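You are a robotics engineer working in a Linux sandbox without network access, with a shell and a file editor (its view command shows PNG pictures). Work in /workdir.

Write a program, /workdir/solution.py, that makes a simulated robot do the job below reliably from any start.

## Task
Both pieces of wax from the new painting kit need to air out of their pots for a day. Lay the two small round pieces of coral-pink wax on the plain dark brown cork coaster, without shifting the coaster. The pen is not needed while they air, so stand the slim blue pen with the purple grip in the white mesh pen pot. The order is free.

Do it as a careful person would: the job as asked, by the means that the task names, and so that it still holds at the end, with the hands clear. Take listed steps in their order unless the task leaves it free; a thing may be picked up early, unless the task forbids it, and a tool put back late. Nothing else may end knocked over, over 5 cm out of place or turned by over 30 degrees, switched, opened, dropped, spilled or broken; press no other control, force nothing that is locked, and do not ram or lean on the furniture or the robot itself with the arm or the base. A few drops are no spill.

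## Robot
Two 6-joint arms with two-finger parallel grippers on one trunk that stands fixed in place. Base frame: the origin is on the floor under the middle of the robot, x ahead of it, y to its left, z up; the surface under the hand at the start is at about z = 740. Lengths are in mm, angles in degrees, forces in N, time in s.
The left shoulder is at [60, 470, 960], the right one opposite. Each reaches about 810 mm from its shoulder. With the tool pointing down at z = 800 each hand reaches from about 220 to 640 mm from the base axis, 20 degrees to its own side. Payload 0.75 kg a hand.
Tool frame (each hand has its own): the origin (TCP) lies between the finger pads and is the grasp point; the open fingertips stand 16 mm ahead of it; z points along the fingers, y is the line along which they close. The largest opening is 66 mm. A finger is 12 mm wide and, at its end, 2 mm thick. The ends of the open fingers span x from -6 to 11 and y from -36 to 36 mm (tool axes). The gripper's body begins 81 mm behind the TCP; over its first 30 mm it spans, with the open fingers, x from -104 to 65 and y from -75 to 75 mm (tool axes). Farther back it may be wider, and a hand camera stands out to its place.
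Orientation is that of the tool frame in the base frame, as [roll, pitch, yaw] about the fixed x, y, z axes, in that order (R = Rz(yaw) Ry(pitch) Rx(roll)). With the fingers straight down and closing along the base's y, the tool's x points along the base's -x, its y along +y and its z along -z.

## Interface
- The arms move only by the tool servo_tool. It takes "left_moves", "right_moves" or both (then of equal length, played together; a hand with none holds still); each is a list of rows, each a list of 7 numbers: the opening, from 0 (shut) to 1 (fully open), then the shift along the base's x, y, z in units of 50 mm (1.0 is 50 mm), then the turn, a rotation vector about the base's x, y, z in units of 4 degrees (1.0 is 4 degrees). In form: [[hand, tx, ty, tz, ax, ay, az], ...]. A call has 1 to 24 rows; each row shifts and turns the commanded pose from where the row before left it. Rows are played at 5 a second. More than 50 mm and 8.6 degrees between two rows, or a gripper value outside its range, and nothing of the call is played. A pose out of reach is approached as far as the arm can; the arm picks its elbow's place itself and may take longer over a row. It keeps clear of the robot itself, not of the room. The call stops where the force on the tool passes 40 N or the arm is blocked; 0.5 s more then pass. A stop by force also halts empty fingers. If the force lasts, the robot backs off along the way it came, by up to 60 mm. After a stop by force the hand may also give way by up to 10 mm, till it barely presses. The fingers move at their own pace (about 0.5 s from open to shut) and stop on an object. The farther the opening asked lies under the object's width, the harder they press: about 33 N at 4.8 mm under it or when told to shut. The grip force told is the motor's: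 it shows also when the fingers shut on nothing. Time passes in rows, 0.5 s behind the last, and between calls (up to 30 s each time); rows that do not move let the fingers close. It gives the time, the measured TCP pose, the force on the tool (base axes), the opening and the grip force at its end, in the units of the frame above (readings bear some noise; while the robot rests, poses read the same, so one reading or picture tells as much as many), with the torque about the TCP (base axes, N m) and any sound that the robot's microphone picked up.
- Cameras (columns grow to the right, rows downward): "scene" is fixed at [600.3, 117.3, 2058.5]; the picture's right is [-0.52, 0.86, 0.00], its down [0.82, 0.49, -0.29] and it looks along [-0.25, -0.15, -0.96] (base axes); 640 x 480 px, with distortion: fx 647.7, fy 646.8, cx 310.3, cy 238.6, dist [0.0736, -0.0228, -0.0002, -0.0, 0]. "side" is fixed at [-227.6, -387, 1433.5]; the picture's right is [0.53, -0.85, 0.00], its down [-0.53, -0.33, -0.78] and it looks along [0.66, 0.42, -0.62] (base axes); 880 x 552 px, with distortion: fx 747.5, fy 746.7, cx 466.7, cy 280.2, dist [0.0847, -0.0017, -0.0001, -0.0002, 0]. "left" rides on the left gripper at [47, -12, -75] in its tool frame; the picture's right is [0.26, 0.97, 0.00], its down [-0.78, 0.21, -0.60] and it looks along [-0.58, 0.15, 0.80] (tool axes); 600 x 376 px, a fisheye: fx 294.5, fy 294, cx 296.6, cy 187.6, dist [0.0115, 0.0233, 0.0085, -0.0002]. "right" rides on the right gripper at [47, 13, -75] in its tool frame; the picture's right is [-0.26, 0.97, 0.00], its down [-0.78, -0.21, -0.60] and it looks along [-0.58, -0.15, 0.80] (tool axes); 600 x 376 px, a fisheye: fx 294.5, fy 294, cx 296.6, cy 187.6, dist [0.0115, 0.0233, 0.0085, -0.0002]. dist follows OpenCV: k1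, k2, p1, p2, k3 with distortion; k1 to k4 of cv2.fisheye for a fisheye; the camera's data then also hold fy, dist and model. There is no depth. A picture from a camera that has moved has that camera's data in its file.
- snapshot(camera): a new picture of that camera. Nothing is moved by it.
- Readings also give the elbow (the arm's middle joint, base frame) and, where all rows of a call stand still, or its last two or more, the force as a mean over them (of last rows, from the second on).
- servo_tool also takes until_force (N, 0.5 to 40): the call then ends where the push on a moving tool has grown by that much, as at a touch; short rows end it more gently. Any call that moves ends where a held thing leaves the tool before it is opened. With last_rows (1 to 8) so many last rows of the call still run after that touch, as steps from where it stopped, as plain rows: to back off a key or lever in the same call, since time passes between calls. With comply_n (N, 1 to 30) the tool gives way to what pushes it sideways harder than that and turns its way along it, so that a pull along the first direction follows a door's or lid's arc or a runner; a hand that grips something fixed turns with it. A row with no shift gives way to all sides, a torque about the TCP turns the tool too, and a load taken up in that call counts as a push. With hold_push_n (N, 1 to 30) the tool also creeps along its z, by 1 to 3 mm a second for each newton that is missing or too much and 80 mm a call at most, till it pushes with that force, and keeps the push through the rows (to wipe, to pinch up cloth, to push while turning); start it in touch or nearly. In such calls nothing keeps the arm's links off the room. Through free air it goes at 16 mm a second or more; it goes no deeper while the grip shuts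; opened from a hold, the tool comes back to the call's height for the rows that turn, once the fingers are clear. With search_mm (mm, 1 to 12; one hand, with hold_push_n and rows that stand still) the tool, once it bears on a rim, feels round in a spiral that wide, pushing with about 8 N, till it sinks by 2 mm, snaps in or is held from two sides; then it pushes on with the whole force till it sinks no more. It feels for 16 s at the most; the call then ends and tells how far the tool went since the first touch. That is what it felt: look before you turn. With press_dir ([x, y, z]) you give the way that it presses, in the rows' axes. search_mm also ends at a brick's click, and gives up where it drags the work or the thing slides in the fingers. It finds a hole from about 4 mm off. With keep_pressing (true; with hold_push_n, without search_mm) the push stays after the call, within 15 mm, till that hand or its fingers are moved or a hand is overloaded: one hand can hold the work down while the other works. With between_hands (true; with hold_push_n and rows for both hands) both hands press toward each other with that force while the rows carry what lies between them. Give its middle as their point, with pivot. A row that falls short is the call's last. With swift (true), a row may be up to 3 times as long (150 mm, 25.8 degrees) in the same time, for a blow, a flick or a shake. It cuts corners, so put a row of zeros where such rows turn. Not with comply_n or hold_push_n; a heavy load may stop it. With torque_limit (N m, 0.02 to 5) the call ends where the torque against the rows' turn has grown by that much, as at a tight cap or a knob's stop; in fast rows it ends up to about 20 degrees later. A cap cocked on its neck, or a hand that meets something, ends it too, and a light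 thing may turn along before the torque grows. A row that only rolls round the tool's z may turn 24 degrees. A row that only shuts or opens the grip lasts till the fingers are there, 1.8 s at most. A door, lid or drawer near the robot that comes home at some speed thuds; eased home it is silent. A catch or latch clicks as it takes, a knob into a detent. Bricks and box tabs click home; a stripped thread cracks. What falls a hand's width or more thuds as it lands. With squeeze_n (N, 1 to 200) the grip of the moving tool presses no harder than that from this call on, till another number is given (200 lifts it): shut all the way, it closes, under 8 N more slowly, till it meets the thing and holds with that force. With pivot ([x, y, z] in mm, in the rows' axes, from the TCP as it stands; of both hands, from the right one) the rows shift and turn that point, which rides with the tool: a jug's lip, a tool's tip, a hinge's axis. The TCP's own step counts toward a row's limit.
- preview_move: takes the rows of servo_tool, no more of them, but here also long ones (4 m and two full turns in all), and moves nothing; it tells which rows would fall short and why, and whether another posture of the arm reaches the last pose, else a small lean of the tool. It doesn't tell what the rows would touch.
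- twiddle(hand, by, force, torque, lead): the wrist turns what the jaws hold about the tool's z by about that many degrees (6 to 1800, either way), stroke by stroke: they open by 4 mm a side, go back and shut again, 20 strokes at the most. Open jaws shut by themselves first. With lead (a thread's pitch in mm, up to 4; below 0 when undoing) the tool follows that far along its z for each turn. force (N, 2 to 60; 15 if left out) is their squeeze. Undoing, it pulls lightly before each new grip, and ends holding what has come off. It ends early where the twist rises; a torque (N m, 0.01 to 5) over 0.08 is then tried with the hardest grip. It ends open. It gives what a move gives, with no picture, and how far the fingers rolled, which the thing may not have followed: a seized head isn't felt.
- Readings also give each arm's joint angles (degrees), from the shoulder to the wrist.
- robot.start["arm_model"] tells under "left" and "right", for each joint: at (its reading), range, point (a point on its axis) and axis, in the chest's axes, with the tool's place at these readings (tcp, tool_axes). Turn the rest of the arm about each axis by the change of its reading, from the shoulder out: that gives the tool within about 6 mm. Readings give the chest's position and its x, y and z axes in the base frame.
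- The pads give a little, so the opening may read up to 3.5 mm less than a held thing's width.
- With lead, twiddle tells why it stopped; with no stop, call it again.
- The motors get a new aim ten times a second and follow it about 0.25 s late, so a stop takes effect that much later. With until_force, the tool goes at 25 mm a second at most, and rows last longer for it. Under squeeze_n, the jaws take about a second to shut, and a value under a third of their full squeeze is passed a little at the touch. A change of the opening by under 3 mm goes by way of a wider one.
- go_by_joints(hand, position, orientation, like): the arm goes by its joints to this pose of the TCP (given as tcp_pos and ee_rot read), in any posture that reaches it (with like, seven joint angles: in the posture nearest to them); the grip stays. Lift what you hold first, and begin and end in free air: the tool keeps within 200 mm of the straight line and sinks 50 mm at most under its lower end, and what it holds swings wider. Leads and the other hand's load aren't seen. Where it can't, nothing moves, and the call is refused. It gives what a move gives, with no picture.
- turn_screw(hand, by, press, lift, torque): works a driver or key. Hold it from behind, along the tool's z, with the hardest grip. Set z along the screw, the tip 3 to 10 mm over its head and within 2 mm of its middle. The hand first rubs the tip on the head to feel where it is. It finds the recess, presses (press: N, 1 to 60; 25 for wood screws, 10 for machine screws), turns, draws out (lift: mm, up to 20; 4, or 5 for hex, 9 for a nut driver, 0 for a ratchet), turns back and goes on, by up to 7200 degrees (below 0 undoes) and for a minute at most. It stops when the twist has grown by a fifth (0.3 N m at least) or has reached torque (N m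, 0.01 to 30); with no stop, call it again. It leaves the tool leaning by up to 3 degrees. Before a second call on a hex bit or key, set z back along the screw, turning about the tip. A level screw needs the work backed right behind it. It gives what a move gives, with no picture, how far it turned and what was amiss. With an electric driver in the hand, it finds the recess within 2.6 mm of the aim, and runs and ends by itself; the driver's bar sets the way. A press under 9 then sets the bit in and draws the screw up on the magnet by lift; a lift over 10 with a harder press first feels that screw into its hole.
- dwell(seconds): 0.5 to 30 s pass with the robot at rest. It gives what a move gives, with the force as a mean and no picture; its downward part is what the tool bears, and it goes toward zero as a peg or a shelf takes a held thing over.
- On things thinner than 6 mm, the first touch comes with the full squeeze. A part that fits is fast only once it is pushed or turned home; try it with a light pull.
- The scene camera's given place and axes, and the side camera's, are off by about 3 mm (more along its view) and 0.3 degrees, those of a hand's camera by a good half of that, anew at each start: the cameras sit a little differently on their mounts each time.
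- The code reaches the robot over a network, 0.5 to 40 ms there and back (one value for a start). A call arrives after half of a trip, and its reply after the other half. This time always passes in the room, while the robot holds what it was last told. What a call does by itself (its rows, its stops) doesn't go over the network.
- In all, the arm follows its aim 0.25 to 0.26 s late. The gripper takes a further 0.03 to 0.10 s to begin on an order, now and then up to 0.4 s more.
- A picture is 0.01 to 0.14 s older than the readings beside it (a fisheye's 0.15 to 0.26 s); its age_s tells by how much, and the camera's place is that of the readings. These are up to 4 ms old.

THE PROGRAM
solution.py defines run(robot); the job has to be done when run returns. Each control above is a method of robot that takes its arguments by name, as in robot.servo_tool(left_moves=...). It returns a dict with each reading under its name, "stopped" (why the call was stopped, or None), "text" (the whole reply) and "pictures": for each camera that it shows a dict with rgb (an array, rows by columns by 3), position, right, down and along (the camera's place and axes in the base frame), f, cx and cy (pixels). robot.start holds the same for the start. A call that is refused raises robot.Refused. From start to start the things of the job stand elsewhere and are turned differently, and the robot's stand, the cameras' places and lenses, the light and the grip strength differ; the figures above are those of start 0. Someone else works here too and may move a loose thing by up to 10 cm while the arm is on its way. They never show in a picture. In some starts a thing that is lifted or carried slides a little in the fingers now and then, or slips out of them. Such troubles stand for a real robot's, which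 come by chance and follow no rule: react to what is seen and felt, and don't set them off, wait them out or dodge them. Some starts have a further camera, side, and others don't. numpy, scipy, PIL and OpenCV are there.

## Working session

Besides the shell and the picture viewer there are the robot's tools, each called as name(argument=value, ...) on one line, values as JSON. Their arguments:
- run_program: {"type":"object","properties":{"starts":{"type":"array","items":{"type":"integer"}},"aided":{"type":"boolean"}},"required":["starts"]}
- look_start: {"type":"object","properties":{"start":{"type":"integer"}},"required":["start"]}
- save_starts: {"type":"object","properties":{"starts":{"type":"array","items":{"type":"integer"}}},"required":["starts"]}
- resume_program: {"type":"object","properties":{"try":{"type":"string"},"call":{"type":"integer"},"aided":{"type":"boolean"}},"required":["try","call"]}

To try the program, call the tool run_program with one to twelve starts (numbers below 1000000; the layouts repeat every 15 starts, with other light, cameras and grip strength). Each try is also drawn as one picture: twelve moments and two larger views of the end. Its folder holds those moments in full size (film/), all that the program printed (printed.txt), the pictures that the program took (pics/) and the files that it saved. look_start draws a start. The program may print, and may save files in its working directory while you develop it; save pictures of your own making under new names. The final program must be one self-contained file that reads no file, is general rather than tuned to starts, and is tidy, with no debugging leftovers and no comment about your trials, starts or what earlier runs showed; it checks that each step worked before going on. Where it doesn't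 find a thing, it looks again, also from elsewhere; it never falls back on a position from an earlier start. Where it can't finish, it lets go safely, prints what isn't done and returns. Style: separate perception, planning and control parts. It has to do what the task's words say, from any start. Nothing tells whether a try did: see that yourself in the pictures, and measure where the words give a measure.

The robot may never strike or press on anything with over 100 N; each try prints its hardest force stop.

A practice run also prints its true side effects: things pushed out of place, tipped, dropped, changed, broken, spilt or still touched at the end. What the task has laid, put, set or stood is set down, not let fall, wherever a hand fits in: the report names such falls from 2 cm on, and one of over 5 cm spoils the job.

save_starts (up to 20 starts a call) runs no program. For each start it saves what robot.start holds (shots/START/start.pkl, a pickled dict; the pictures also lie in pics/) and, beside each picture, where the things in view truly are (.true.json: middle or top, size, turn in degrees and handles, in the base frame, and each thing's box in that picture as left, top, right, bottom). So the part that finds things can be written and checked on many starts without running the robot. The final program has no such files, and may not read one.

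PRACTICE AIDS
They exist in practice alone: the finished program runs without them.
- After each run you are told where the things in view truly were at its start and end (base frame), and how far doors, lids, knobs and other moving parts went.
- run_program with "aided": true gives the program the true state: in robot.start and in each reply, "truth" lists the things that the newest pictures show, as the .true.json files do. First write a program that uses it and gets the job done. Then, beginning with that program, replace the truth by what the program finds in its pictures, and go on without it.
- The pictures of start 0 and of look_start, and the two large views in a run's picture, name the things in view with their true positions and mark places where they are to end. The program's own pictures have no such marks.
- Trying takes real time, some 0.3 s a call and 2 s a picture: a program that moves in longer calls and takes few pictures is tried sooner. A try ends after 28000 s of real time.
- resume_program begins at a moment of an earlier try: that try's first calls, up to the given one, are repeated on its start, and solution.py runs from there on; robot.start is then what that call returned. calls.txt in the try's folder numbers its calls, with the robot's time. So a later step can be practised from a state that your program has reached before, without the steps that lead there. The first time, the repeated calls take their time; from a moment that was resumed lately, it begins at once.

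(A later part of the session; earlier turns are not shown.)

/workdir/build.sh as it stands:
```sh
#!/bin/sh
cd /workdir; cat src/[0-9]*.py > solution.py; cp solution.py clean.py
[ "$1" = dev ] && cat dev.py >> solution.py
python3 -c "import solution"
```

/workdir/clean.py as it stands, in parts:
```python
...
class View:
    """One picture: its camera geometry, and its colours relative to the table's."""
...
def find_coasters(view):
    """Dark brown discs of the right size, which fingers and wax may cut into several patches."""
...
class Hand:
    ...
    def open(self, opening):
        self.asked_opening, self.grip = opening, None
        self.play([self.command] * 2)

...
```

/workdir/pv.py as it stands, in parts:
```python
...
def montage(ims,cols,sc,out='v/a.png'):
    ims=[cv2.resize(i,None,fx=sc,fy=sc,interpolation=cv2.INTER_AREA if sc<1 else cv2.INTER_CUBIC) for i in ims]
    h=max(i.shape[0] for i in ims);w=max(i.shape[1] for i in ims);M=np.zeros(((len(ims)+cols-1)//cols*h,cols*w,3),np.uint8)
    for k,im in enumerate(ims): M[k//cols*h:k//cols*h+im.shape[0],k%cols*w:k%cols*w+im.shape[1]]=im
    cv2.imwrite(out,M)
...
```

run_program(starts=[303,304,305,306,307,308,309,310,311,312,313,314])

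```text
start 303: the program ran to its end; ended at 173 s after 171 calls; force stops 0; side effects: none; picture: runs/024_start303/film.png
truly, at the start (base frame, mm): piece of pink wax middle [350.0, 218.0, 743.0], turned -154.0 degrees; round cork coaster middle [288.0, 60.0, 742.0], turned -172.0 degrees; piece of pink wax middle [358.0, -68.0, 743.0], turned -125.0 degrees; blue drill pen middle [354.0, -299.0, 746.0], turned -7.0 degrees; pen pot top [473.0, -197.0, 744.0], turned -163.0 degrees; pen pot middle [473.0, -197.0, 789.0], turned -163.0 degrees; multi-placer of the blue drill pen middle [414.0, -306.0, 744.0], turned -7.0 degrees; pink drill pen middle [350.0, -400.0, 746.0], turned -90.0 degrees; red flat-backed gem middle [487.0, -443.0, 744.0], turned -90.0 degrees; green flat-backed gem middle [506.0, -446.0, 744.0], turned -90.0 degrees; blue flat-backed gem middle [491.0, -470.0, 744.0], turned -90.0 degrees; green drill tray middle [500.0, -470.0, 745.0], turned -82.0 degrees; purple flat-backed gem middle [510.0, -473.0, 744.0], turned -90.0 degrees; multi-placer of the pink drill pen middle [350.0, -460.0, 744.0], turned -90.0 degrees; yellow flat-backed gem middle [494.0, -497.0, 744.0], turned -90.0 degrees; clear wax pot middle [498.0, 190.0, 747.0], turned -90.0 degrees
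truly, at the end (base frame, mm): piece of pink wax middle [299.0, 75.0, 748.0], turned 140.0 degrees; round cork coaster middle [288.0, 60.0, 742.0], turned -172.0 degrees; piece of pink wax middle [278.0, 48.0, 748.0], turned -111.0 degrees; blue drill pen middle [477.0, -213.0, 806.0], turned 116.0 degrees; pen pot top [473.0, -197.0, 744.0], turned -163.0 degrees; multi-placer of the pink drill pen middle [350.0, -460.0, 744.0], turned -90.0 degrees; pink drill pen middle [350.0, -400.0, 746.0], turned -90.0 degrees; lid of the clear wax pot middle [400.0, 350.0, 744.0], turned -90.0 degrees; lid of the clear wax pot middle [370.0, 300.0, 744.0], turned -90.0 degrees; red flat-backed gem middle [487.0, -443.0, 744.0], turned -90.0 degrees; blue flat-backed gem middle [491.0, -470.0, 744.0], turned -90.0 degrees; yellow flat-backed gem middle [494.0, -497.0, 744.0], turned -90.0 degrees; green drill tray middle [500.0, -470.0, 745.0], turned -82.0 degrees; green flat-backed gem middle [506.0, -446.0, 744.0], turned -90.0 degrees; purple flat-backed gem middle [510.0, -473.0, 744.0], turned -90.0 degrees; gummed plywood gem blank middle [510.0, -595.0, 742.0], turned -90.0 degrees
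truly, parts that move: upper arm of the tweezers turns from 0 (shut) to 3 (open) degrees: -0 at the start, -0 to -0 on the way, -0 at the end
Done.

start 304: the program ran to its end; ended at 181 s after 183 calls; force stops 0; side effects: none; picture: runs/024_start304/film.png
truly, at the start (base frame, mm): piece of pink wax middle [304.0, 285.0, 743.0], turned 120.0 degrees; round cork coaster middle [411.0, 265.0, 742.0], turned -64.0 degrees; piece of pink wax middle [277.0, 40.0, 743.0], turned 41.0 degrees; blue drill pen middle [385.0, -56.0, 746.0], turned -137.0 degrees; pen pot top [592.0, -134.0, 744.0], turned 77.0 degrees; lid of the clear wax pot middle [370.0, 400.0, 744.0], turned -90.0 degrees; clear wax pot middle [498.0, 290.0, 747.0], turned -90.0 degrees; multi-placer of the blue drill pen middle [341.0, -97.0, 744.0], turned -137.0 degrees; clear wax pot middle [515.0, 335.0, 747.0], turned -90.0 degrees; lid of the clear wax pot middle [400.0, 450.0, 744.0], turned -90.0 degrees; white drill tray middle [520.0, 185.0, 745.0], turned -96.0 degrees; cream drawstring pouch middle [548.0, 428.0, 753.0]; long drawstring middle [588.0, 359.0, 747.0]; small glazed dish middle [502.0, 72.0, 748.0], turned -90.0 degrees; pen pot middle [592.0, -134.0, 789.0], turned 77.0 degrees; short drawstring middle [619.0, 390.0, 757.0]
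truly, at the end (base frame, mm): piece of pink wax middle [426.0, 253.0, 748.0], turned -177.0 degrees; round cork coaster middle [411.0, 265.0, 742.0], turned -64.0 degrees; piece of pink wax middle [397.0, 275.0, 748.0], turned 59.0 degrees; blue drill pen middle [596.0, -129.0, 799.0], turned -135.0 degrees; pen pot top [592.0, -134.0, 744.0], turned 77.0 degrees; lid of the clear wax pot middle [370.0, 400.0, 744.0], turned -90.0 degrees; lid of the clear wax pot middle [400.0, 450.0, 744.0], turned -90.0 degrees; multi-placer of the pink drill pen middle [350.0, -360.0, 744.0], turned -90.0 degrees; pink drill pen middle [350.0, -300.0, 746.0], turned -90.0 degrees; yellow flat-backed gem middle [494.0, -397.0, 744.0], turned -90.0 degrees; gummed plywood gem blank middle [510.0, -495.0, 742.0], turned -90.0 degrees; cream drawstring pouch middle [548.0, 428.0, 753.0]; blue flat-backed gem middle [491.0, -370.0, 744.0], turned -90.0 degrees; orange flat-backed gem middle [513.0, -400.0, 744.0], turned -90.0 degrees; green drill tray middle [500.0, -370.0, 745.0], turned -82.0 degrees; red flat-backed gem middle [487.0, -343.0, 744.0], turned -90.0 degrees
truly, parts that move: upper arm of the tweezers turns from 0 (shut) to 3 (open) degrees: -0 at the start, -0 to -0 on the way, -0 at the end
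Done.

start 305: the program ran to its end; ended at 178 s after 176 calls; force stops 0; side effects: none; picture: runs/024_start305/film.png
truly, at the start (base frame, mm): piece of pink wax middle [484.0, 287.0, 743.0], turned -114.0 degrees; round cork coaster middle [370.0, 129.0, 742.0], turned 172.0 degrees; piece of pink wax middle [405.0, -82.0, 743.0], turned -9.0 degrees; blue drill pen middle [290.0, -161.0, 746.0], turned -147.0 degrees; pen pot top [541.0, -220.0, 744.0], turned 107.0 degrees; multi-placer of the blue drill pen middle [239.0, -194.0, 743.0], turned -147.0 degrees; small glazed dish middle [552.0, 22.0, 748.0], turned -90.0 degrees; white drill tray middle [570.0, 135.0, 745.0], turned -96.0 degrees; clear wax pot middle [548.0, 240.0, 747.0], turned -90.0 degrees; lid of the clear wax pot middle [420.0, 350.0, 744.0], turned -90.0 degrees; pen pot middle [541.0, -220.0, 789.0], turned 107.0 degrees; clear wax pot middle [565.0, 285.0, 747.0], turned -90.0 degrees; pink drill pen middle [400.0, -350.0, 746.0], turned -90.0 degrees; lid of the clear wax pot middle [450.0, 400.0, 744.0], turned -90.0 degrees; multi-placer of the pink drill pen middle [400.0, -410.0, 744.0], turned -90.0 degrees; long drawstring middle [638.0, 309.0, 747.0]
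truly, at the end (base frame, mm): piece of pink wax middle [353.0, 142.0, 748.0], turned -139.0 degrees; round cork coaster middle [370.0, 129.0, 742.0], turned 172.0 degrees; piece of pink wax middle [381.0, 119.0, 748.0], turned -55.0 degrees; blue drill pen middle [548.0, -221.0, 799.0], turned 165.0 degrees; pen pot top [541.0, -220.0, 744.0], turned 107.0 degrees; multi-placer of the pink drill pen middle [400.0, -410.0, 744.0], turned -90.0 degrees; pink drill pen middle [400.0, -350.0, 746.0], turned -90.0 degrees; lid of the clear wax pot middle [450.0, 400.0, 744.0], turned -90.0 degrees; lid of the clear wax pot middle [420.0, 350.0, 744.0], turned -90.0 degrees; red flat-backed gem middle [537.0, -393.0, 744.0], turned -90.0 degrees; green drill tray middle [550.0, -420.0, 745.0], turned -82.0 degrees; gummed plywood gem blank middle [560.0, -545.0, 742.0], turned -90.0 degrees; cream drawstring pouch middle [598.0, 378.0, 753.0]; pen pot middle [541.0, -220.0, 789.0], turned 107.0 degrees; clear wax pot middle [565.0, 285.0, 747.0], turned -90.0 degrees; multi-placer of the blue drill pen middle [513.0, -212.0, 751.0], turned 165.0 degrees
truly, parts that move: upper arm of the tweezers turns from 0 (shut) to 3 (open) degrees: -0 at the start, -0 to -0 on the way, -0 at the end; drum of the roller turns from 0 (shut) to 360 (open) degrees: 0 at the start, 0 to 0 on the way, 0 at the end
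Done.

start 306: the program ran to its end; ended at 180 s after 175 calls; force stops 0; side effects: none; picture: runs/024_start306/film.png
truly, at the start (base frame, mm): piece of pink wax middle [382.0, 267.0, 743.0], turned 158.0 degrees; round cork coaster middle [320.0, 139.0, 742.0], turned -117.0 degrees; piece of pink wax middle [300.0, -26.0, 743.0], turned -8.0 degrees; blue drill pen middle [266.0, -163.0, 746.0], turned -122.0 degrees; pen pot top [498.0, -201.0, 744.0], turned 1.0 degrees; pen pot middle [498.0, -201.0, 789.0], turned 1.0 degrees; multi-placer of the blue drill pen middle [234.0, -214.0, 744.0], turned -122.0 degrees; small glazed dish middle [452.0, 22.0, 748.0], turned -90.0 degrees; clear wax pot middle [448.0, 240.0, 747.0], turned -90.0 degrees; white drill tray middle [470.0, 135.0, 745.0], turned -96.0 degrees; pink drill pen middle [300.0, -350.0, 746.0], turned -90.0 degrees; lid of the clear wax pot middle [320.0, 350.0, 744.0], turned -90.0 degrees; clear wax pot middle [465.0, 285.0, 747.0], turned -90.0 degrees; red flat-backed gem middle [437.0, -393.0, 744.0], turned -90.0 degrees; lid of the clear wax pot middle [350.0, 400.0, 744.0], turned -90.0 degrees; multi-placer of the pink drill pen middle [300.0, -410.0, 744.0], turned -90.0 degrees
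truly, at the end (base frame, mm): piece of pink wax middle [306.0, 153.0, 748.0], turned 124.0 degrees; round cork coaster middle [320.0, 139.0, 742.0], turned -117.0 degrees; piece of pink wax middle [333.0, 124.0, 748.0], turned 2.0 degrees; blue drill pen middle [503.0, -204.0, 799.0], turned 161.0 degrees; pen pot top [498.0, -201.0, 744.0], turned 1.0 degrees; multi-placer of the pink drill pen middle [300.0, -410.0, 744.0], turned -90.0 degrees; lid of the clear wax pot middle [350.0, 400.0, 744.0], turned -90.0 degrees; pink drill pen middle [300.0, -350.0, 746.0], turned -90.0 degrees; lid of the clear wax pot middle [320.0, 350.0, 744.0], turned -90.0 degrees; yellow flat-backed gem middle [444.0, -447.0, 744.0], turned -90.0 degrees; blue flat-backed gem middle [441.0, -420.0, 744.0], turned -90.0 degrees; red flat-backed gem middle [437.0, -393.0, 744.0], turned -90.0 degrees; green drill tray middle [450.0, -420.0, 745.0], turned -82.0 degrees; purple flat-backed gem middle [460.0, -423.0, 744.0], turned -90.0 degrees; orange flat-backed gem middle [463.0, -450.0, 744.0], turned -90.0 degrees; green flat-backed gem middle [456.0, -396.0, 744.0], turned -90.0 degrees
truly, parts that move: upper arm of the tweezers turns from 0 (shut) to 3 (open) degrees: -0 at the start, -0 to -0 on the way, -0 at the end
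Done.

start 307: the program ran to its end; ended at 201 s after 194 calls; force stops 0; side effects: none; picture: runs/024_start307/film.png
truly, at the start (base frame, mm): piece of pink wax middle [300.0, 204.0, 743.0], turned -133.0 degrees; round cork coaster middle [418.0, 185.0, 742.0], turned -147.0 degrees; piece of pink wax middle [441.0, -34.0, 743.0], turned -49.0 degrees; blue drill pen middle [325.0, -125.0, 746.0], turned 145.0 degrees; pen pot top [497.0, -163.0, 744.0], turned 173.0 degrees; white drill tray middle [520.0, 185.0, 745.0], turned -96.0 degrees; small glazed dish middle [502.0, 72.0, 748.0], turned -90.0 degrees; clear wax pot middle [498.0, 290.0, 747.0], turned -90.0 degrees; clear wax pot middle [515.0, 335.0, 747.0], turned -90.0 degrees; multi-placer of the blue drill pen middle [276.0, -91.0, 744.0], turned 145.0 degrees; pen pot middle [497.0, -163.0, 789.0], turned 173.0 degrees; lid of the clear wax pot middle [370.0, 400.0, 744.0], turned -90.0 degrees; pink drill pen middle [350.0, -300.0, 746.0], turned -90.0 degrees; long drawstring middle [588.0, 359.0, 747.0]; lid of the clear wax pot middle [400.0, 450.0, 744.0], turned -90.0 degrees; black pointed tweezers middle [657.0, 120.0, 740.0], turned -90.0 degrees
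truly, at the end (base frame, mm): piece of pink wax middle [407.0, 197.0, 748.0], turned -109.0 degrees; round cork coaster middle [418.0, 185.0, 742.0], turned -147.0 degrees; piece of pink wax middle [428.0, 172.0, 748.0], turned -101.0 degrees; blue drill pen middle [512.0, -166.0, 805.0], turned 168.0 degrees; pen pot top [497.0, -163.0, 744.0], turned 173.0 degrees; lid of the clear wax pot middle [370.0, 400.0, 744.0], turned -90.0 degrees; lid of the clear wax pot middle [400.0, 450.0, 744.0], turned -90.0 degrees; multi-placer of the pink drill pen middle [350.0, -360.0, 744.0], turned -90.0 degrees; pink drill pen middle [350.0, -300.0, 746.0], turned -90.0 degrees; yellow flat-backed gem middle [494.0, -397.0, 744.0], turned -90.0 degrees; gummed plywood gem blank middle [510.0, -495.0, 742.0], turned -90.0 degrees; blue flat-backed gem middle [491.0, -370.0, 744.0], turned -90.0 degrees; orange flat-backed gem middle [513.0, -400.0, 744.0], turned -90.0 degrees; green drill tray middle [500.0, -370.0, 745.0], turned -82.0 degrees; purple flat-backed gem middle [510.0, -373.0, 744.0], turned -90.0 degrees; cream drawstring pouch middle [548.0, 428.0, 753.0]
truly, parts that move: upper arm of the tweezers turns from 0 (shut) to 3 (open) degrees: -0 at the start, -0 to -0 on the way, -0 at the end
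Setback with the wax: the wax is not where it was
Done.

start 308: the program ran to its end; ended at 151 s after 148 calls; force stops 0; side effects: none; picture: runs/024_start308/film.png
truly, at the start (base frame, mm): piece of pink wax middle [333.0, 220.0, 743.0], turned 56.0 degrees; round cork coaster middle [331.0, 104.0, 742.0], turned -7.0 degrees; piece of pink wax middle [325.0, -29.0, 743.0], turned 69.0 degrees; blue drill pen middle [318.0, -166.0, 746.0], turned 84.0 degrees; pen pot top [437.0, -195.0, 744.0], turned -46.0 degrees; pen pot middle [437.0, -195.0, 789.0], turned -46.0 degrees; multi-placer of the blue drill pen middle [325.0, -106.0, 744.0], turned 84.0 degrees; pink drill pen middle [300.0, -350.0, 746.0], turned -90.0 degrees; small glazed dish middle [452.0, 22.0, 748.0], turned -90.0 degrees; white drill tray middle [470.0, 135.0, 745.0], turned -96.0 degrees; red flat-backed gem middle [437.0, -393.0, 744.0], turned -90.0 degrees; green flat-backed gem middle [456.0, -396.0, 744.0], turned -90.0 degrees; clear wax pot middle [448.0, 240.0, 747.0], turned -90.0 degrees; multi-placer of the pink drill pen middle [300.0, -410.0, 744.0], turned -90.0 degrees; blue flat-backed gem middle [441.0, -420.0, 744.0], turned -90.0 degrees; green drill tray middle [450.0, -420.0, 745.0], turned -82.0 degrees
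truly, at the end (base frame, mm): piece of pink wax middle [345.0, 89.0, 748.0], turned 90.0 degrees; round cork coaster middle [331.0, 104.0, 742.0], turned -7.0 degrees; piece of pink wax middle [318.0, 117.0, 748.0], turned 79.0 degrees; blue drill pen middle [442.0, -203.0, 795.0], turned -54.0 degrees; pen pot top [437.0, -195.0, 744.0], turned -46.0 degrees; multi-placer of the pink drill pen middle [300.0, -410.0, 744.0], turned -90.0 degrees; lid of the clear wax pot middle [350.0, 400.0, 744.0], turned -90.0 degrees; pink drill pen middle [300.0, -350.0, 746.0], turned -90.0 degrees; lid of the clear wax pot middle [320.0, 350.0, 744.0], turned -90.0 degrees; green drill tray middle [450.0, -420.0, 745.0], turned -82.0 degrees; gummed plywood gem blank middle [460.0, -545.0, 742.0], turned -90.0 degrees; multi-placer of the blue drill pen middle [458.0, -225.0, 848.0], turned -54.0 degrees; cream drawstring pouch middle [498.0, 378.0, 753.0]; clear wax pot middle [465.0, 285.0, 747.0], turned -90.0 degrees; drum of the roller middle [500.0, -645.0, 755.0], turned to 0.0 degrees (shut 0.0, open 360.0); pen pot middle [437.0, -195.0, 789.0], turned -46.0 degrees
truly, parts that move: upper arm of the tweezers turns from 0 (shut) to 3 (open) degrees: -0 at the start, -0 to -0 on the way, -0 at the end; drum of the roller turns from 0 (shut) to 360 (open) degrees: 0 at the start, 0 to 0 on the way, 0 at the end
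Done.

start 309: the program ran to its end; ended at 174 s after 187 calls; force stops 0; side effects: none; picture: runs/024_start309/film.png
truly, at the start (base frame, mm): piece of pink wax middle [414.0, 154.0, 743.0], turned 128.0 degrees; round cork coaster middle [368.0, 39.0, 742.0], turned -150.0 degrees; piece of pink wax middle [372.0, -130.0, 743.0], turned 70.0 degrees; blue drill pen middle [358.0, -239.0, 746.0], turned 74.0 degrees; pen pot top [558.0, -252.0, 744.0], turned 151.0 degrees; multi-placer of the blue drill pen middle [374.0, -181.0, 744.0], turned 74.0 degrees; white drill tray middle [520.0, 85.0, 745.0], turned -96.0 degrees; clear wax pot middle [498.0, 190.0, 747.0], turned -90.0 degrees; small glazed dish middle [502.0, -28.0, 748.0], turned -90.0 degrees; lid of the clear wax pot middle [370.0, 300.0, 744.0], turned -90.0 degrees; pen pot middle [558.0, -252.0, 789.0], turned 151.0 degrees; pink drill pen middle [350.0, -400.0, 746.0], turned -90.0 degrees; clear wax pot middle [515.0, 235.0, 747.0], turned -90.0 degrees; lid of the clear wax pot middle [400.0, 350.0, 744.0], turned -90.0 degrees; multi-placer of the pink drill pen middle [350.0, -460.0, 744.0], turned -90.0 degrees; red flat-backed gem middle [487.0, -443.0, 744.0], turned -90.0 degrees
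truly, at the end (base frame, mm): piece of pink wax middle [377.0, 52.0, 748.0], turned 40.0 degrees; round cork coaster middle [368.0, 39.0, 742.0], turned -150.0 degrees; piece of pink wax middle [352.0, 25.0, 748.0], turned 67.0 degrees; blue drill pen middle [565.0, -256.0, 795.0], turned -37.0 degrees; pen pot top [558.0, -252.0, 744.0], turned 151.0 degrees; multi-placer of the pink drill pen middle [350.0, -460.0, 744.0], turned -90.0 degrees; pink drill pen middle [350.0, -400.0, 746.0], turned -90.0 degrees; lid of the clear wax pot middle [400.0, 350.0, 744.0], turned -90.0 degrees; red flat-backed gem middle [487.0, -443.0, 744.0], turned -90.0 degrees; blue flat-backed gem middle [491.0, -470.0, 744.0], turned -90.0 degrees; lid of the clear wax pot middle [370.0, 300.0, 744.0], turned -90.0 degrees; yellow flat-backed gem middle [494.0, -497.0, 744.0], turned -90.0 degrees; green drill tray middle [500.0, -470.0, 745.0], turned -82.0 degrees; green flat-backed gem middle [506.0, -446.0, 744.0], turned -90.0 degrees; purple flat-backed gem middle [510.0, -473.0, 744.0], turned -90.0 degrees; orange flat-backed gem middle [513.0, -500.0, 744.0], turned -90.0 degrees
truly, parts that move: upper arm of the tweezers turns from 0 (shut) to 3 (open) degrees: -0 at the start, -0 to -0 on the way, -0 at the end
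Done.

start 310: the program ran to its end; ended at 148 s after 140 calls; force stops 0; side effects: none; picture: runs/024_start310/film.png
truly, at the start (base frame, mm): piece of pink wax middle [431.0, 140.0, 743.0], turned 88.0 degrees; round cork coaster middle [467.0, 38.0, 742.0], turned -101.0 degrees; piece of pink wax middle [351.0, -42.0, 743.0], turned -47.0 degrees; blue drill pen middle [310.0, -176.0, 746.0], turned -12.0 degrees; pen pot top [644.0, -288.0, 744.0], turned -76.0 degrees; multi-placer of the blue drill pen middle [369.0, -189.0, 744.0], turned -12.0 degrees; lid of the clear wax pot middle [420.0, 250.0, 744.0], turned -90.0 degrees; small glazed dish middle [552.0, -78.0, 748.0], turned -90.0 degrees; clear wax pot middle [548.0, 140.0, 747.0], turned -90.0 degrees; white drill tray middle [570.0, 35.0, 745.0], turned -96.0 degrees; pink drill pen middle [400.0, -450.0, 746.0], turned -90.0 degrees; clear wax pot middle [565.0, 185.0, 747.0], turned -90.0 degrees; pen pot middle [644.0, -288.0, 789.0], turned -76.0 degrees; lid of the clear wax pot middle [450.0, 300.0, 744.0], turned -90.0 degrees; multi-placer of the pink drill pen middle [400.0, -510.0, 744.0], turned -90.0 degrees; cream drawstring pouch middle [598.0, 278.0, 753.0]
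truly, at the end (base frame, mm): piece of pink wax middle [480.0, 52.0, 748.0], turned 158.0 degrees; round cork coaster middle [467.0, 38.0, 742.0], turned -101.0 degrees; piece of pink wax middle [451.0, 24.0, 748.0], turned -33.0 degrees; blue drill pen middle [646.0, -287.0, 792.0], turned 44.0 degrees; pen pot top [644.0, -288.0, 744.0], turned -76.0 degrees; pink drill pen middle [400.0, -450.0, 746.0], turned -90.0 degrees; multi-placer of the pink drill pen middle [400.0, -510.0, 744.0], turned -90.0 degrees; lid of the clear wax pot middle [450.0, 300.0, 744.0], turned -90.0 degrees; red flat-backed gem middle [537.0, -493.0, 744.0], turned -90.0 degrees; blue flat-backed gem middle [540.0, -520.0, 744.0], turned -90.0 degrees; yellow flat-backed gem middle [544.0, -547.0, 744.0], turned -90.0 degrees; green drill tray middle [550.0, -520.0, 745.0], turned -82.0 degrees; lid of the clear wax pot middle [420.0, 250.0, 744.0], turned -90.0 degrees; green flat-backed gem middle [556.0, -496.0, 744.0], turned -90.0 degrees; purple flat-backed gem middle [559.0, -523.0, 744.0], turned -90.0 degrees; orange flat-backed gem middle [563.0, -550.0, 744.0], turned -90.0 degrees
truly, parts that move: upper arm of the tweezers turns from 0 (shut) to 3 (open) degrees: -0 at the start, -0 to -0 on the way, -0 at the end
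Done.

start 311: the program ran to its end; ended at 143 s after 139 calls; force stops 0; side effects: none; picture: runs/024_start311/film.png
truly, at the start (base frame, mm): piece of pink wax middle [483.0, 245.0, 743.0], turned -41.0 degrees; round cork coaster middle [383.0, 101.0, 742.0], turned 39.0 degrees; piece of pink wax middle [357.0, -45.0, 743.0], turned 11.0 degrees; blue drill pen middle [307.0, -174.0, 746.0], turned 86.0 degrees; pen pot top [682.0, -186.0, 744.0], turned -118.0 degrees; multi-placer of the blue drill pen middle [311.0, -114.0, 744.0], turned 86.0 degrees; pink drill pen middle [400.0, -350.0, 746.0], turned -90.0 degrees; small glazed dish middle [552.0, 22.0, 748.0], turned -90.0 degrees; multi-placer of the pink drill pen middle [400.0, -410.0, 744.0], turned -90.0 degrees; white drill tray middle [570.0, 135.0, 745.0], turned -96.0 degrees; lid of the clear wax pot middle [420.0, 350.0, 744.0], turned -90.0 degrees; pen pot middle [682.0, -186.0, 789.0], turned -118.0 degrees; clear wax pot middle [548.0, 240.0, 747.0], turned -90.0 degrees
truly, at the end (base frame, mm): piece of pink wax middle [365.0, 117.0, 748.0], turned -32.0 degrees; round cork coaster middle [383.0, 101.0, 742.0], turned 39.0 degrees; piece of pink wax middle [393.0, 91.0, 748.0], turned 23.0 degrees; blue drill pen middle [679.0, -184.0, 791.0], turned 14.0 degrees; pen pot top [681.0, -186.0, 744.0], turned -118.0 degrees; multi-placer of the pink drill pen middle [400.0, -410.0, 744.0], turned -90.0 degrees; lid of the clear wax pot middle [450.0, 400.0, 744.0], turned -90.0 degrees; lid of the clear wax pot middle [420.0, 350.0, 744.0], turned -90.0 degrees; pink drill pen middle [400.0, -350.0, 746.0], turned -90.0 degrees; green drill tray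 middle [550.0, -420.0, 745.0], turned -82.0 degrees; gummed plywood gem blank middle [560.0, -545.0, 742.0], turned -90.0 degrees; cream drawstring pouch middle [598.0, 378.0, 753.0]; clear wax pot middle [565.0, 285.0, 747.0], turned -90.0 degrees; clear wax pot middle [548.0, 240.0, 747.0], turned -90.0 degrees; drum of the roller middle [600.0, -645.0, 755.0], turned to 0.0 degrees (shut 0.0, open 360.0); sponge middle [575.0, 700.0, 756.0]
truly, parts that move: drum of the roller turns from 0 (shut) to 360 (open) degrees: 0 at the start, 0 to 0 on the way, 0 at the end; upper arm of the tweezers turns from 0 (shut) to 3 (open) degrees: -0 at the start, -0 to -0 on the way, -0 at the end
Done.

start 312: the program ran to its end; ended at 138 s after 141 calls; force stops 0; side effects: none; picture: runs/024_start312/film.png
truly, at the start (base frame, mm): piece of pink wax middle [395.0, 142.0, 743.0], turned -27.0 degrees; round cork coaster middle [306.0, 160.0, 742.0], turned 7.0 degrees; piece of pink wax middle [429.0, -39.0, 743.0], turned -160.0 degrees; blue drill pen middle [324.0, -121.0, 746.0], turned -155.0 degrees; pen pot top [528.0, -165.0, 744.0], turned -159.0 degrees; white drill tray middle [520.0, 185.0, 745.0], turned -96.0 degrees; small glazed dish middle [502.0, 72.0, 748.0], turned -90.0 degrees; clear wax pot middle [498.0, 290.0, 747.0], turned -90.0 degrees; pen pot middle [528.0, -165.0, 789.0], turned -159.0 degrees; clear wax pot middle [515.0, 335.0, 747.0], turned -90.0 degrees; pink drill pen middle [350.0, -300.0, 746.0], turned -90.0 degrees; multi-placer of the blue drill pen middle [270.0, -147.0, 744.0], turned -155.0 degrees; lid of the clear wax pot middle [370.0, 400.0, 744.0], turned -90.0 degrees; multi-placer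 of the pink drill pen middle [350.0, -360.0, 744.0], turned -90.0 degrees; red flat-backed gem middle [487.0, -343.0, 744.0], turned -90.0 degrees; long drawstring middle [588.0, 359.0, 747.0]
truly, at the end (base frame, mm): piece of pink wax middle [294.0, 173.0, 748.0], turned -35.0 degrees; round cork coaster middle [306.0, 160.0, 742.0], turned 7.0 degrees; piece of pink wax middle [318.0, 148.0, 748.0], turned 144.0 degrees; blue drill pen middle [533.0, -168.0, 800.0], turned 152.0 degrees; pen pot top [528.0, -165.0, 744.0], turned -159.0 degrees; lid of the clear wax pot middle [370.0, 400.0, 744.0], turned -90.0 degrees; lid of the clear wax pot middle [400.0, 450.0, 744.0], turned -90.0 degrees; multi-placer of the pink drill pen middle [350.0, -360.0, 744.0], turned -90.0 degrees; pink drill pen middle [350.0, -300.0, 746.0], turned -90.0 degrees; yellow flat-backed gem middle [494.0, -397.0, 744.0], turned -90.0 degrees; blue flat-backed gem middle [491.0, -370.0, 744.0], turned -90.0 degrees; gummed plywood gem blank middle [510.0, -495.0, 742.0], turned -90.0 degrees; orange flat-backed gem middle [513.0, -400.0, 744.0], turned -90.0 degrees; green drill tray middle [500.0, -370.0, 745.0], turned -82.0 degrees; purple flat-backed gem middle [510.0, -373.0, 744.0], turned -90.0 degrees; cream drawstring pouch middle [548.0, 428.0, 753.0]
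truly, parts that move: upper arm of the tweezers turns from 0 (shut) to 3 (open) degrees: -0 at the start, -0 to -0 on the way, -0 at the end
Done.

start 313: the program ran to its end; ended at 161 s after 157 calls; force stops 0; side effects: none; picture: runs/024_start313/film.png
truly, at the start (base frame, mm): piece of pink wax middle [406.0, 253.0, 743.0], turned -31.0 degrees; round cork coaster middle [335.0, 137.0, 742.0], turned -145.0 degrees; piece of pink wax middle [394.0, 39.0, 743.0], turned -159.0 degrees; blue drill pen middle [400.0, -92.0, 746.0], turned 66.0 degrees; pen pot top [547.0, -165.0, 744.0], turned -120.0 degrees; clear wax pot middle [498.0, 290.0, 747.0], turned -90.0 degrees; clear wax pot middle [515.0, 335.0, 747.0], turned -90.0 degrees; pen pot middle [547.0, -165.0, 789.0], turned -120.0 degrees; white drill tray middle [520.0, 185.0, 745.0], turned -96.0 degrees; lid of the clear wax pot middle [370.0, 400.0, 744.0], turned -90.0 degrees; multi-placer of the blue drill pen middle [424.0, -37.0, 744.0], turned 66.0 degrees; long drawstring middle [588.0, 359.0, 747.0]; pink drill pen middle [350.0, -300.0, 746.0], turned -90.0 degrees; cream drawstring pouch middle [548.0, 428.0, 753.0]; lid of the clear wax pot middle [400.0, 450.0, 744.0], turned -90.0 degrees; short drawstring middle [619.0, 389.0, 757.0]
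truly, at the end (base frame, mm): piece of pink wax middle [322.0, 156.0, 748.0], turned -48.0 degrees; round cork coaster middle [338.0, 140.0, 742.0], turned -145.0 degrees; piece of pink wax middle [350.0, 130.0, 748.0], turned -148.0 degrees; blue drill pen middle [559.0, -168.0, 803.0], turned 157.0 degrees; pen pot top [547.0, -165.0, 744.0], turned -120.0 degrees; lid of the clear wax pot middle [370.0, 400.0, 744.0], turned -90.0 degrees; lid of the clear wax pot middle [400.0, 450.0, 744.0], turned -90.0 degrees; multi-placer of the pink drill pen middle [350.0, -360.0, 744.0], turned -90.0 degrees; pink drill pen middle [350.0, -300.0, 746.0], turned -90.0 degrees; yellow flat-backed gem middle [494.0, -397.0, 744.0], turned -90.0 degrees; gummed plywood gem blank middle [510.0, -495.0, 742.0], turned -90.0 degrees; blue flat-backed gem middle [491.0, -370.0, 744.0], turned -90.0 degrees; orange flat-backed gem middle [513.0, -400.0, 744.0], turned -90.0 degrees; green drill tray middle [500.0, -370.0, 745.0], turned -82.0 degrees; red flat-backed gem middle [487.0, -343.0, 744.0], turned -90.0 degrees; purple flat-backed gem middle [510.0, -373.0, 744.0], turned -90.0 degrees
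truly, parts that move: upper arm of the tweezers turns from 0 (shut) to 3 (open) degrees: -0 at the start, -0 to -0 on the way, -0 at the end
Setback with the wax: the wax is not where it was
Done.

start 314: the program ran to its end; ended at 140 s after 139 calls; force stops 0; side effects: none; picture: runs/024_start314/film.png
truly, at the start (base frame, mm): piece of pink wax middle [305.0, 185.0, 743.0], turned -117.0 degrees; round cork coaster middle [385.0, 172.0, 742.0], turned 91.0 degrees; piece of pink wax middle [286.0, 30.0, 743.0], turned 10.0 degrees; blue drill pen middle [286.0, -229.0, 746.0], turned 96.0 degrees; pen pot top [517.0, -208.0, 744.0], turned -69.0 degrees; multi-placer of the blue drill pen middle [280.0, -169.0, 744.0], turned 96.0 degrees; pen pot middle [517.0, -208.0, 789.0], turned -69.0 degrees; white drill tray middle [520.0, 135.0, 745.0], turned -96.0 degrees; small glazed dish middle [502.0, 22.0, 748.0], turned -90.0 degrees; clear wax pot middle [498.0, 240.0, 747.0], turned -90.0 degrees; pink drill pen middle [350.0, -350.0, 746.0], turned -90.0 degrees; lid of the clear wax pot middle [370.0, 350.0, 744.0], turned -90.0 degrees; clear wax pot middle [515.0, 285.0, 747.0], turned -90.0 degrees; multi-placer of the pink drill pen middle [350.0, -410.0, 744.0], turned -90.0 degrees; lid of the clear wax pot middle [400.0, 400.0, 744.0], turned -90.0 degrees; red flat-backed gem middle [487.0, -393.0, 744.0], turned -90.0 degrees
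truly, at the end (base frame, mm): piece of pink wax middle [401.0, 159.0, 748.0], turned -163.0 degrees; round cork coaster middle [385.0, 172.0, 742.0], turned 91.0 degrees; piece of pink wax middle [372.0, 184.0, 748.0], turned 31.0 degrees; blue drill pen middle [515.0, -207.0, 791.0], turned -50.0 degrees; pen pot top [517.0, -208.0, 744.0], turned -69.0 degrees; multi-placer of the pink drill pen middle [350.0, -410.0, 744.0], turned -90.0 degrees; pink drill pen middle [350.0, -350.0, 746.0], turned -90.0 degrees; lid of the clear wax pot middle [400.0, 400.0, 744.0], turned -90.0 degrees; lid of the clear wax pot middle [370.0, 350.0, 744.0], turned -90.0 degrees; blue flat-backed gem middle [491.0, -420.0, 744.0], turned -90.0 degrees; yellow flat-backed gem middle [494.0, -447.0, 744.0], turned -90.0 degrees; red flat-backed gem middle [487.0, -393.0, 744.0], turned -90.0 degrees; green drill tray middle [500.0, -420.0, 745.0], turned -82.0 degrees; purple flat-backed gem middle [510.0, -423.0, 744.0], turned -90.0 degrees; orange flat-backed gem middle [513.0, -450.0, 744.0], turned -90.0 degrees; green flat-backed gem middle [506.0, -396.0, 744.0], turned -90.0 degrees
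truly, parts that move: upper arm of the tweezers turns from 0 (shut) to 3 (open) degrees: -0 at the start, -0 to -0 on the way, -0 at the end
Done.
```

```bash
cd /workdir && md5sum solution.py && ls runs/024_start313/pics | grep png | tr '\n' ' '; grep -n snapshot runs/024_start313/calls.txt | tr '\n' ';' | cut -c1-1500; cat runs/024_start313/pics/$(ls runs/024_start313/pics | grep json | sed -n 8p) | head -c 700; cat pv.py
```

```text
61dee301e119d59816ec567a3057b3df  solution.py
000_left.png 000_right.png 000_scene.png 000_side.png 006_scene.png 010_left.png 012_left.png 014_left.png 016_left.png 017_left.png 021_scene.png 025_left.png 027_left.png 029_left.png 031_left.png 043_left.png 049_left.png 051_left.png 053_left.png 070_scene.png 074_left.png 076_left.png 078_left.png 080_left.png 091_left.png 097_left.png 099_left.png 101_left.png 117_scene.png 121_right.png 123_right.png 125_right.png 127_right.png 144_right.png 150_right.png 165_right.png 180_scene.png 5:5 7.5 s snapshot;8:8 14.4 s snapshot;10:10 16.4 s snapshot;12:12 17.6 s snapshot;14:14 18.6 s snapshot;15:15 18.7 s snapshot;18:18 24.8 s snapshot;21:21 31.4 s snapshot;23:23 33.2 s snapshot;25:25 34.4 s snapshot;27:27 35.4 s snapshot;37:37 42.4 s snapshot;42:42 48.2 s snapshot;44:44 49.2 s snapshot;46:46 50.2 s snapshot;60:60 65.1 s snapshot;63:63 70.2 s snapshot;65:65 72.0 s snapshot;67:67 73.2 s snapshot;69:69 74.2 s snapshot;78:78 80.4 s snapshot;83:83 86.7 s snapshot;85:85 87.7 s snapshot;87:87 88.7 s snapshot;101:101 103.1 s snapshot;104:104 110.4 s snapshot;106:106 112.3 s snapshot;108:108 113.8 s snapshot;110:110 114.9 s snapshot;125:125 125.6 s snapshot;130:130 134.7 s snapshot;143:143 146.2 s snapshot;157:157 161.3 s snapshot;
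{"position": [353.6, 87.4, 871.8], "right": [0.6573, 0.7532, -0.0255], "down": [0.573, -0.4775, 0.666], "along": [0.4894, -0.4524, -0.7455], "f": 294.5, "cx": 296.6, "cy": 187.6, "fy": 294.0, "dist": [0.0115, 0.0233, 0.0085, -0.0002], "model": "fisheye", "age_s": 0.226}"""pv.py run cols scale idx... : montage of logged pictures, with colour-mask outlines"""
import sys,pickle,numpy as np,cv2,clean as S
def pics(run): return [e for e in pickle.load(open(run+'/dev.pkl','rb')) if e[0]=='pic']
def view(e):
    v=S.View(e[2]['picture'])
    if 'read' in e[2]: v.correct(S.Pose(*e[2]['read']),S.Pose(*e[2]['true']))
    return v
def draw(e,label,masks=True):
    im=e[2]['picture']['rgb'][:,:,::-1].copy(); v=view(e)
    if masks:
      for k,c in(('coral',(0,255,0)),('cork',(255,255,0)),('purple',(0,255,255)),('blue',(0,0,255))):
        cs,_=cv2.findContours(v.masks[k].astype(np.uint8),cv2.RETR_LIST,cv2.CHAIN_APPROX_NONE); cv2.drawContours(im,[x for x in cs if len(x)>8],-1,c,1)
    cv2.putText(im,str(label),(5,im.shape[0]-8),0,0.7,(0,255,0),2); return im
def montage(ims,cols,sc,out='v/a.png'):
    ims=[cv2.resize(i,None,fx=sc,fy=sc,interpolation=cv2.INTER_AREA if sc<1 else cv2.INTER_CUBIC) for i in ims]
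    h=max(i.shape[0] for i in ims);w=max(i.shape[1] for i in ims);M=np.zeros(((len(ims)+cols-1)//cols*h,cols*w,3),np.uint8)
    for k,im in enumerate(ims): M[k//cols*h:k//cols*h+im.shape[0],k%cols*w:k%cols*w+im.shape[1]]=im
    cv2.imwrite(out,M)
if __name__=='__main__':
    P=pics(sys.argv[1]); montage([draw(P[int(k)],k) for k in sys.argv[4:]],int(sys.argv[2]),float(sys.argv[3]))
```

View /workdir/runs/024_start313/film.png

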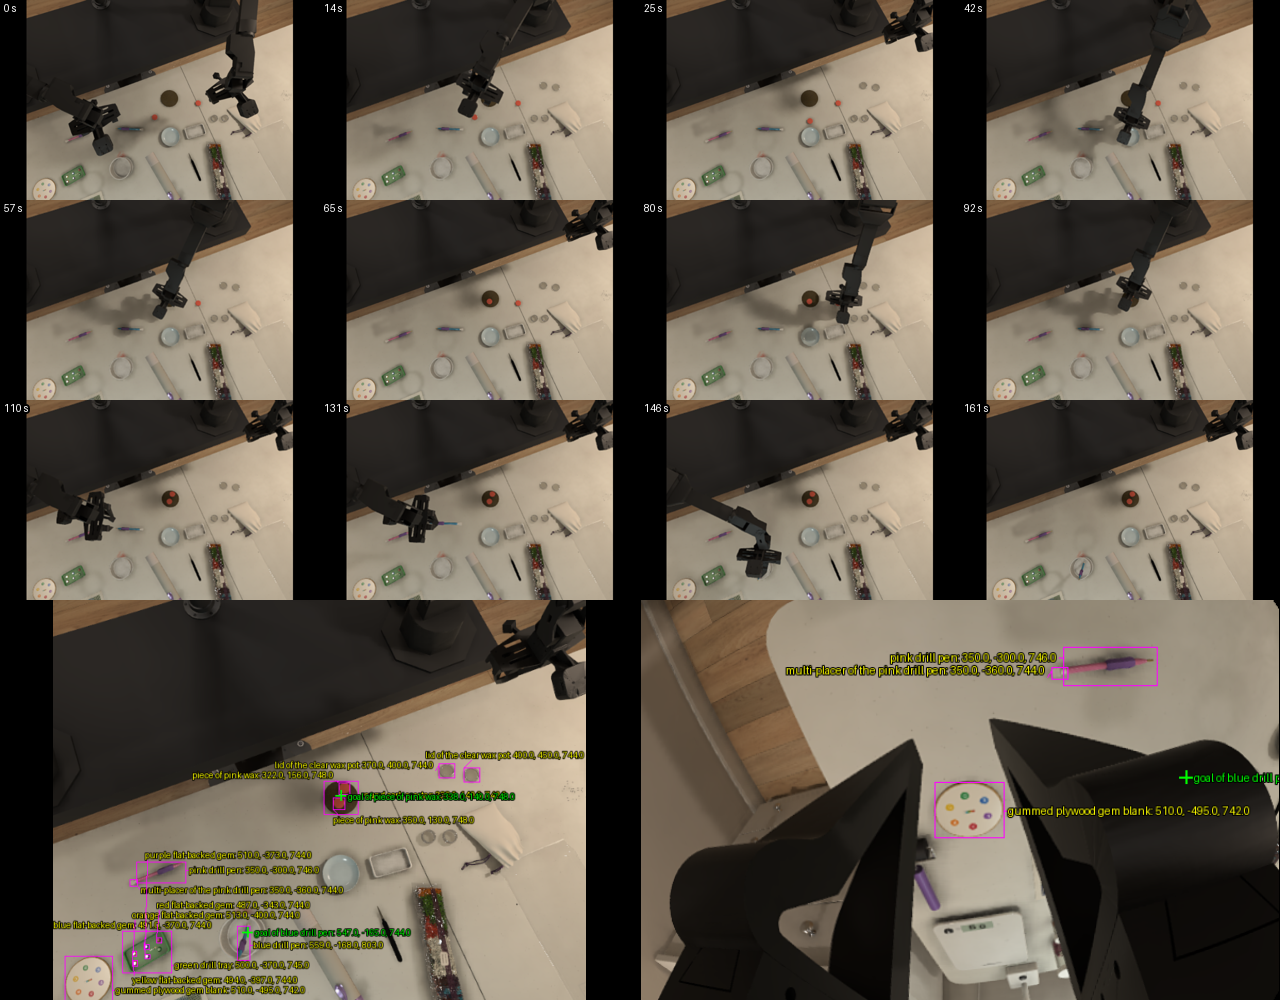

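```bash
cd /workdir && cat > cst.py <<'E'
import sys,glob,json,numpy as np,clean as S
from PIL import Image
for r in sorted(glob.glob(sys.argv[1])):
    o=[];p0=None
    for f in sorted(glob.glob(r+'/pics/*_scene.png'))[1:]:
        try: d=json.load(open(f[:-4]+'.json'))
        except FileNotFoundError: d=json.load(open(r+'/pics/000_scene.json'))
        d['rgb']=np.array(Image.open(f).convert('RGB')); c=S.find_coasters(S.View(d))
        if not c: o.append('none'); continue
        if p0 is None: p0=c[0].place
        o.append(f[-13:-10]+':'+str(np.round((c[0].place-p0)[:2],1).tolist()).replace(' ',''))
    print(r[5:],*o)
E
python3 cst.py 'runs/024_*'; sed -n 44,60p runs/024_start313/calls.txt | tr '\n' ';'; echo;  sed -n 87,101p runs/024_start313/calls.txt | tr '\n' ';'
```

```text
024_start303 005:[0.0,0.0] 079:[0.1,0.0] 080:[0.3,0.0] 130:[0.2,0.1] 131:[0.4,0.0] 196:[0.3,0.1] 197:[0.3,0.1]
024_start304 005:[0.0,0.0] 056:[0.2,-0.3] 101:[0.3,-0.3] 147:[0.3,-0.3] 209:[0.3,-0.3]
024_start305 004:[0.0,0.0] 049:[-0.0,-0.1] 097:[0.1,-0.3] 144:[-0.1,-0.0] 203:[-0.3,-0.0]
024_start306 004:[0.0,0.0] 053:[0.3,-0.1] 098:[0.2,-0.2] 099:[0.3,-0.3] 201:[0.0,-0.0]
024_start307 005:[0.0,0.0] 018:[0.1,-0.0] 068:[0.2,-0.1] 116:[0.1,0.0] 160:[0.1,-0.0] 221:[0.1,-0.1]
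024_start308 004:[0.0,0.0] 053:[0.2,-0.2] 104:[0.3,-0.0] 171:[0.3,-0.1]
024_start309 004:[0.0,0.0] 097:[-0.2,-0.1] 148:[-0.5,0.0] 214:[-0.4,-0.1]
024_start310 004:[0.0,0.0] 053:[-0.0,-0.2] 106:[0.0,0.1] 163:[0.1,0.0]
024_start311 004:[0.0,0.0] 052:[0.2,-0.1] 099:[-0.6,0.4] 161:[-0.5,0.4]
024_start312 005:[0.0,0.0] 055:[0.1,0.1] 104:[-0.1,0.1] 162:[0.0,0.1]
024_start313 006:[0.0,0.0] 021:[-0.1,-0.0] 070:[3.2,3.6] 117:[2.9,3.8] 180:[2.8,3.8]
024_start314 004:[0.0,0.0] 052:[0.2,0.0] 100:[0.1,-0.1] 162:[0.2,-0.2]
44 49.2 s snapshot;45 50.2 s servo_tool;46 50.2 s snapshot;47 51.2 s servo_tool;48 52.0 s servo_tool;49 52.7 s servo_tool;50 53.5 s servo_tool;51 54.2 s servo_tool;52 54.9 s servo_tool;53 55.7 s servo_tool;54 56.4 s servo_tool;55 57.1 s servo_tool;56 58.3 s servo_tool;57 59.6 s servo_tool;58 61.7 s servo_tool;59 65.1 s servo_tool;60 65.1 s snapshot;
87 88.7 s snapshot;88 89.6 s servo_tool;89 90.4 s servo_tool;90 91.1 s servo_tool;91 91.8 s servo_tool;92 92.6 s servo_tool;93 93.3 s servo_tool;94 94.0 s servo_tool;95 94.8 s servo_tool;96 95.5 s servo_tool;97 96.7 s servo_tool;98 98.0 s servo_tool;99 99.9 s servo_tool;100 103.1 s servo_tool;101 103.1 s snapshot;
```

```bash
cd /workdir && python3 - <<'E'
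import cv2,pv
r='runs/024_start313/pics/'
ims=[]
for n in ('029','031','043','049','051','053'):
    im=cv2.imread(r+n+'_left.png'); cv2.putText(im,n,(5,360),0,0.8,(0,255,0),2); ims.append(im)
pv.montage(ims,3,0.72)
E
./build.sh dev
```

```text
(no output)
```

View /workdir/v/a.png

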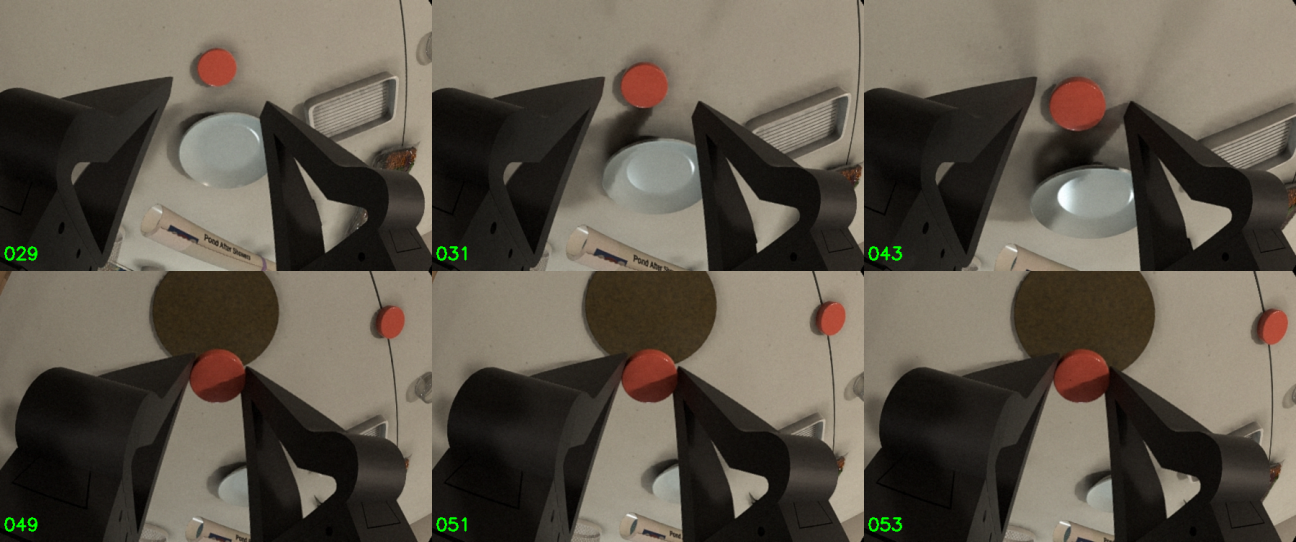

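resume_program(try="024_start313", call=17, aided=true)

```text
start 313: the program ran to its end; ended at 160 s after 137 calls; force stops 0; side effects: none; picture: runs/025_start313/film.png
truly, at the start (base frame, mm): piece of pink wax middle [406.0, 253.0, 743.0], turned -31.0 degrees; round cork coaster middle [335.0, 137.0, 742.0], turned -145.0 degrees; piece of pink wax middle [394.0, 39.0, 743.0], turned -159.0 degrees; blue drill pen middle [400.0, -92.0, 746.0], turned 66.0 degrees; pen pot top [547.0, -165.0, 744.0], turned -120.0 degrees; clear wax pot middle [498.0, 290.0, 747.0], turned -90.0 degrees; clear wax pot middle [515.0, 335.0, 747.0], turned -90.0 degrees; pen pot middle [547.0, -165.0, 789.0], turned -120.0 degrees; white drill tray middle [520.0, 185.0, 745.0], turned -96.0 degrees; lid of the clear wax pot middle [370.0, 400.0, 744.0], turned -90.0 degrees; multi-placer of the blue drill pen middle [424.0, -37.0, 744.0], turned 66.0 degrees; long drawstring middle [588.0, 359.0, 747.0]; pink drill pen middle [350.0, -300.0, 746.0], turned -90.0 degrees; cream drawstring pouch middle [548.0, 428.0, 753.0]; lid of the clear wax pot middle [400.0, 450.0, 744.0], turned -90.0 degrees; short drawstring middle [619.0, 389.0, 757.0]
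truly, at the end (base frame, mm): piece of pink wax middle [320.0, 152.0, 748.0], turned -47.0 degrees; round cork coaster middle [335.0, 137.0, 742.0], turned -145.0 degrees; piece of pink wax middle [348.0, 127.0, 748.0], turned -150.0 degrees; blue drill pen middle [559.0, -166.0, 803.0], turned 160.0 degrees; pen pot top [547.0, -165.0, 744.0], turned -120.0 degrees; lid of the clear wax pot middle [370.0, 400.0, 744.0], turned -90.0 degrees; lid of the clear wax pot middle [400.0, 450.0, 744.0], turned -90.0 degrees; multi-placer of the pink drill pen middle [350.0, -360.0, 744.0], turned -90.0 degrees; pink drill pen middle [350.0, -300.0, 746.0], turned -90.0 degrees; yellow flat-backed gem middle [494.0, -397.0, 744.0], turned -90.0 degrees; gummed plywood gem blank middle [510.0, -495.0, 742.0], turned -90.0 degrees; blue flat-backed gem middle [491.0, -370.0, 744.0], turned -90.0 degrees; orange flat-backed gem middle [513.0, -400.0, 744.0], turned -90.0 degrees; green drill tray middle [500.0, -370.0, 745.0], turned -82.0 degrees; red flat-backed gem middle [487.0, -343.0, 744.0], turned -90.0 degrees; purple flat-backed gem middle [510.0, -373.0, 744.0], turned -90.0 degrees
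truly, parts that move: upper arm of the tweezers turns from 0 (shut) to 3 (open) degrees: -0 at the start, -0 to -0 on the way, -0 at the end
Done.
```

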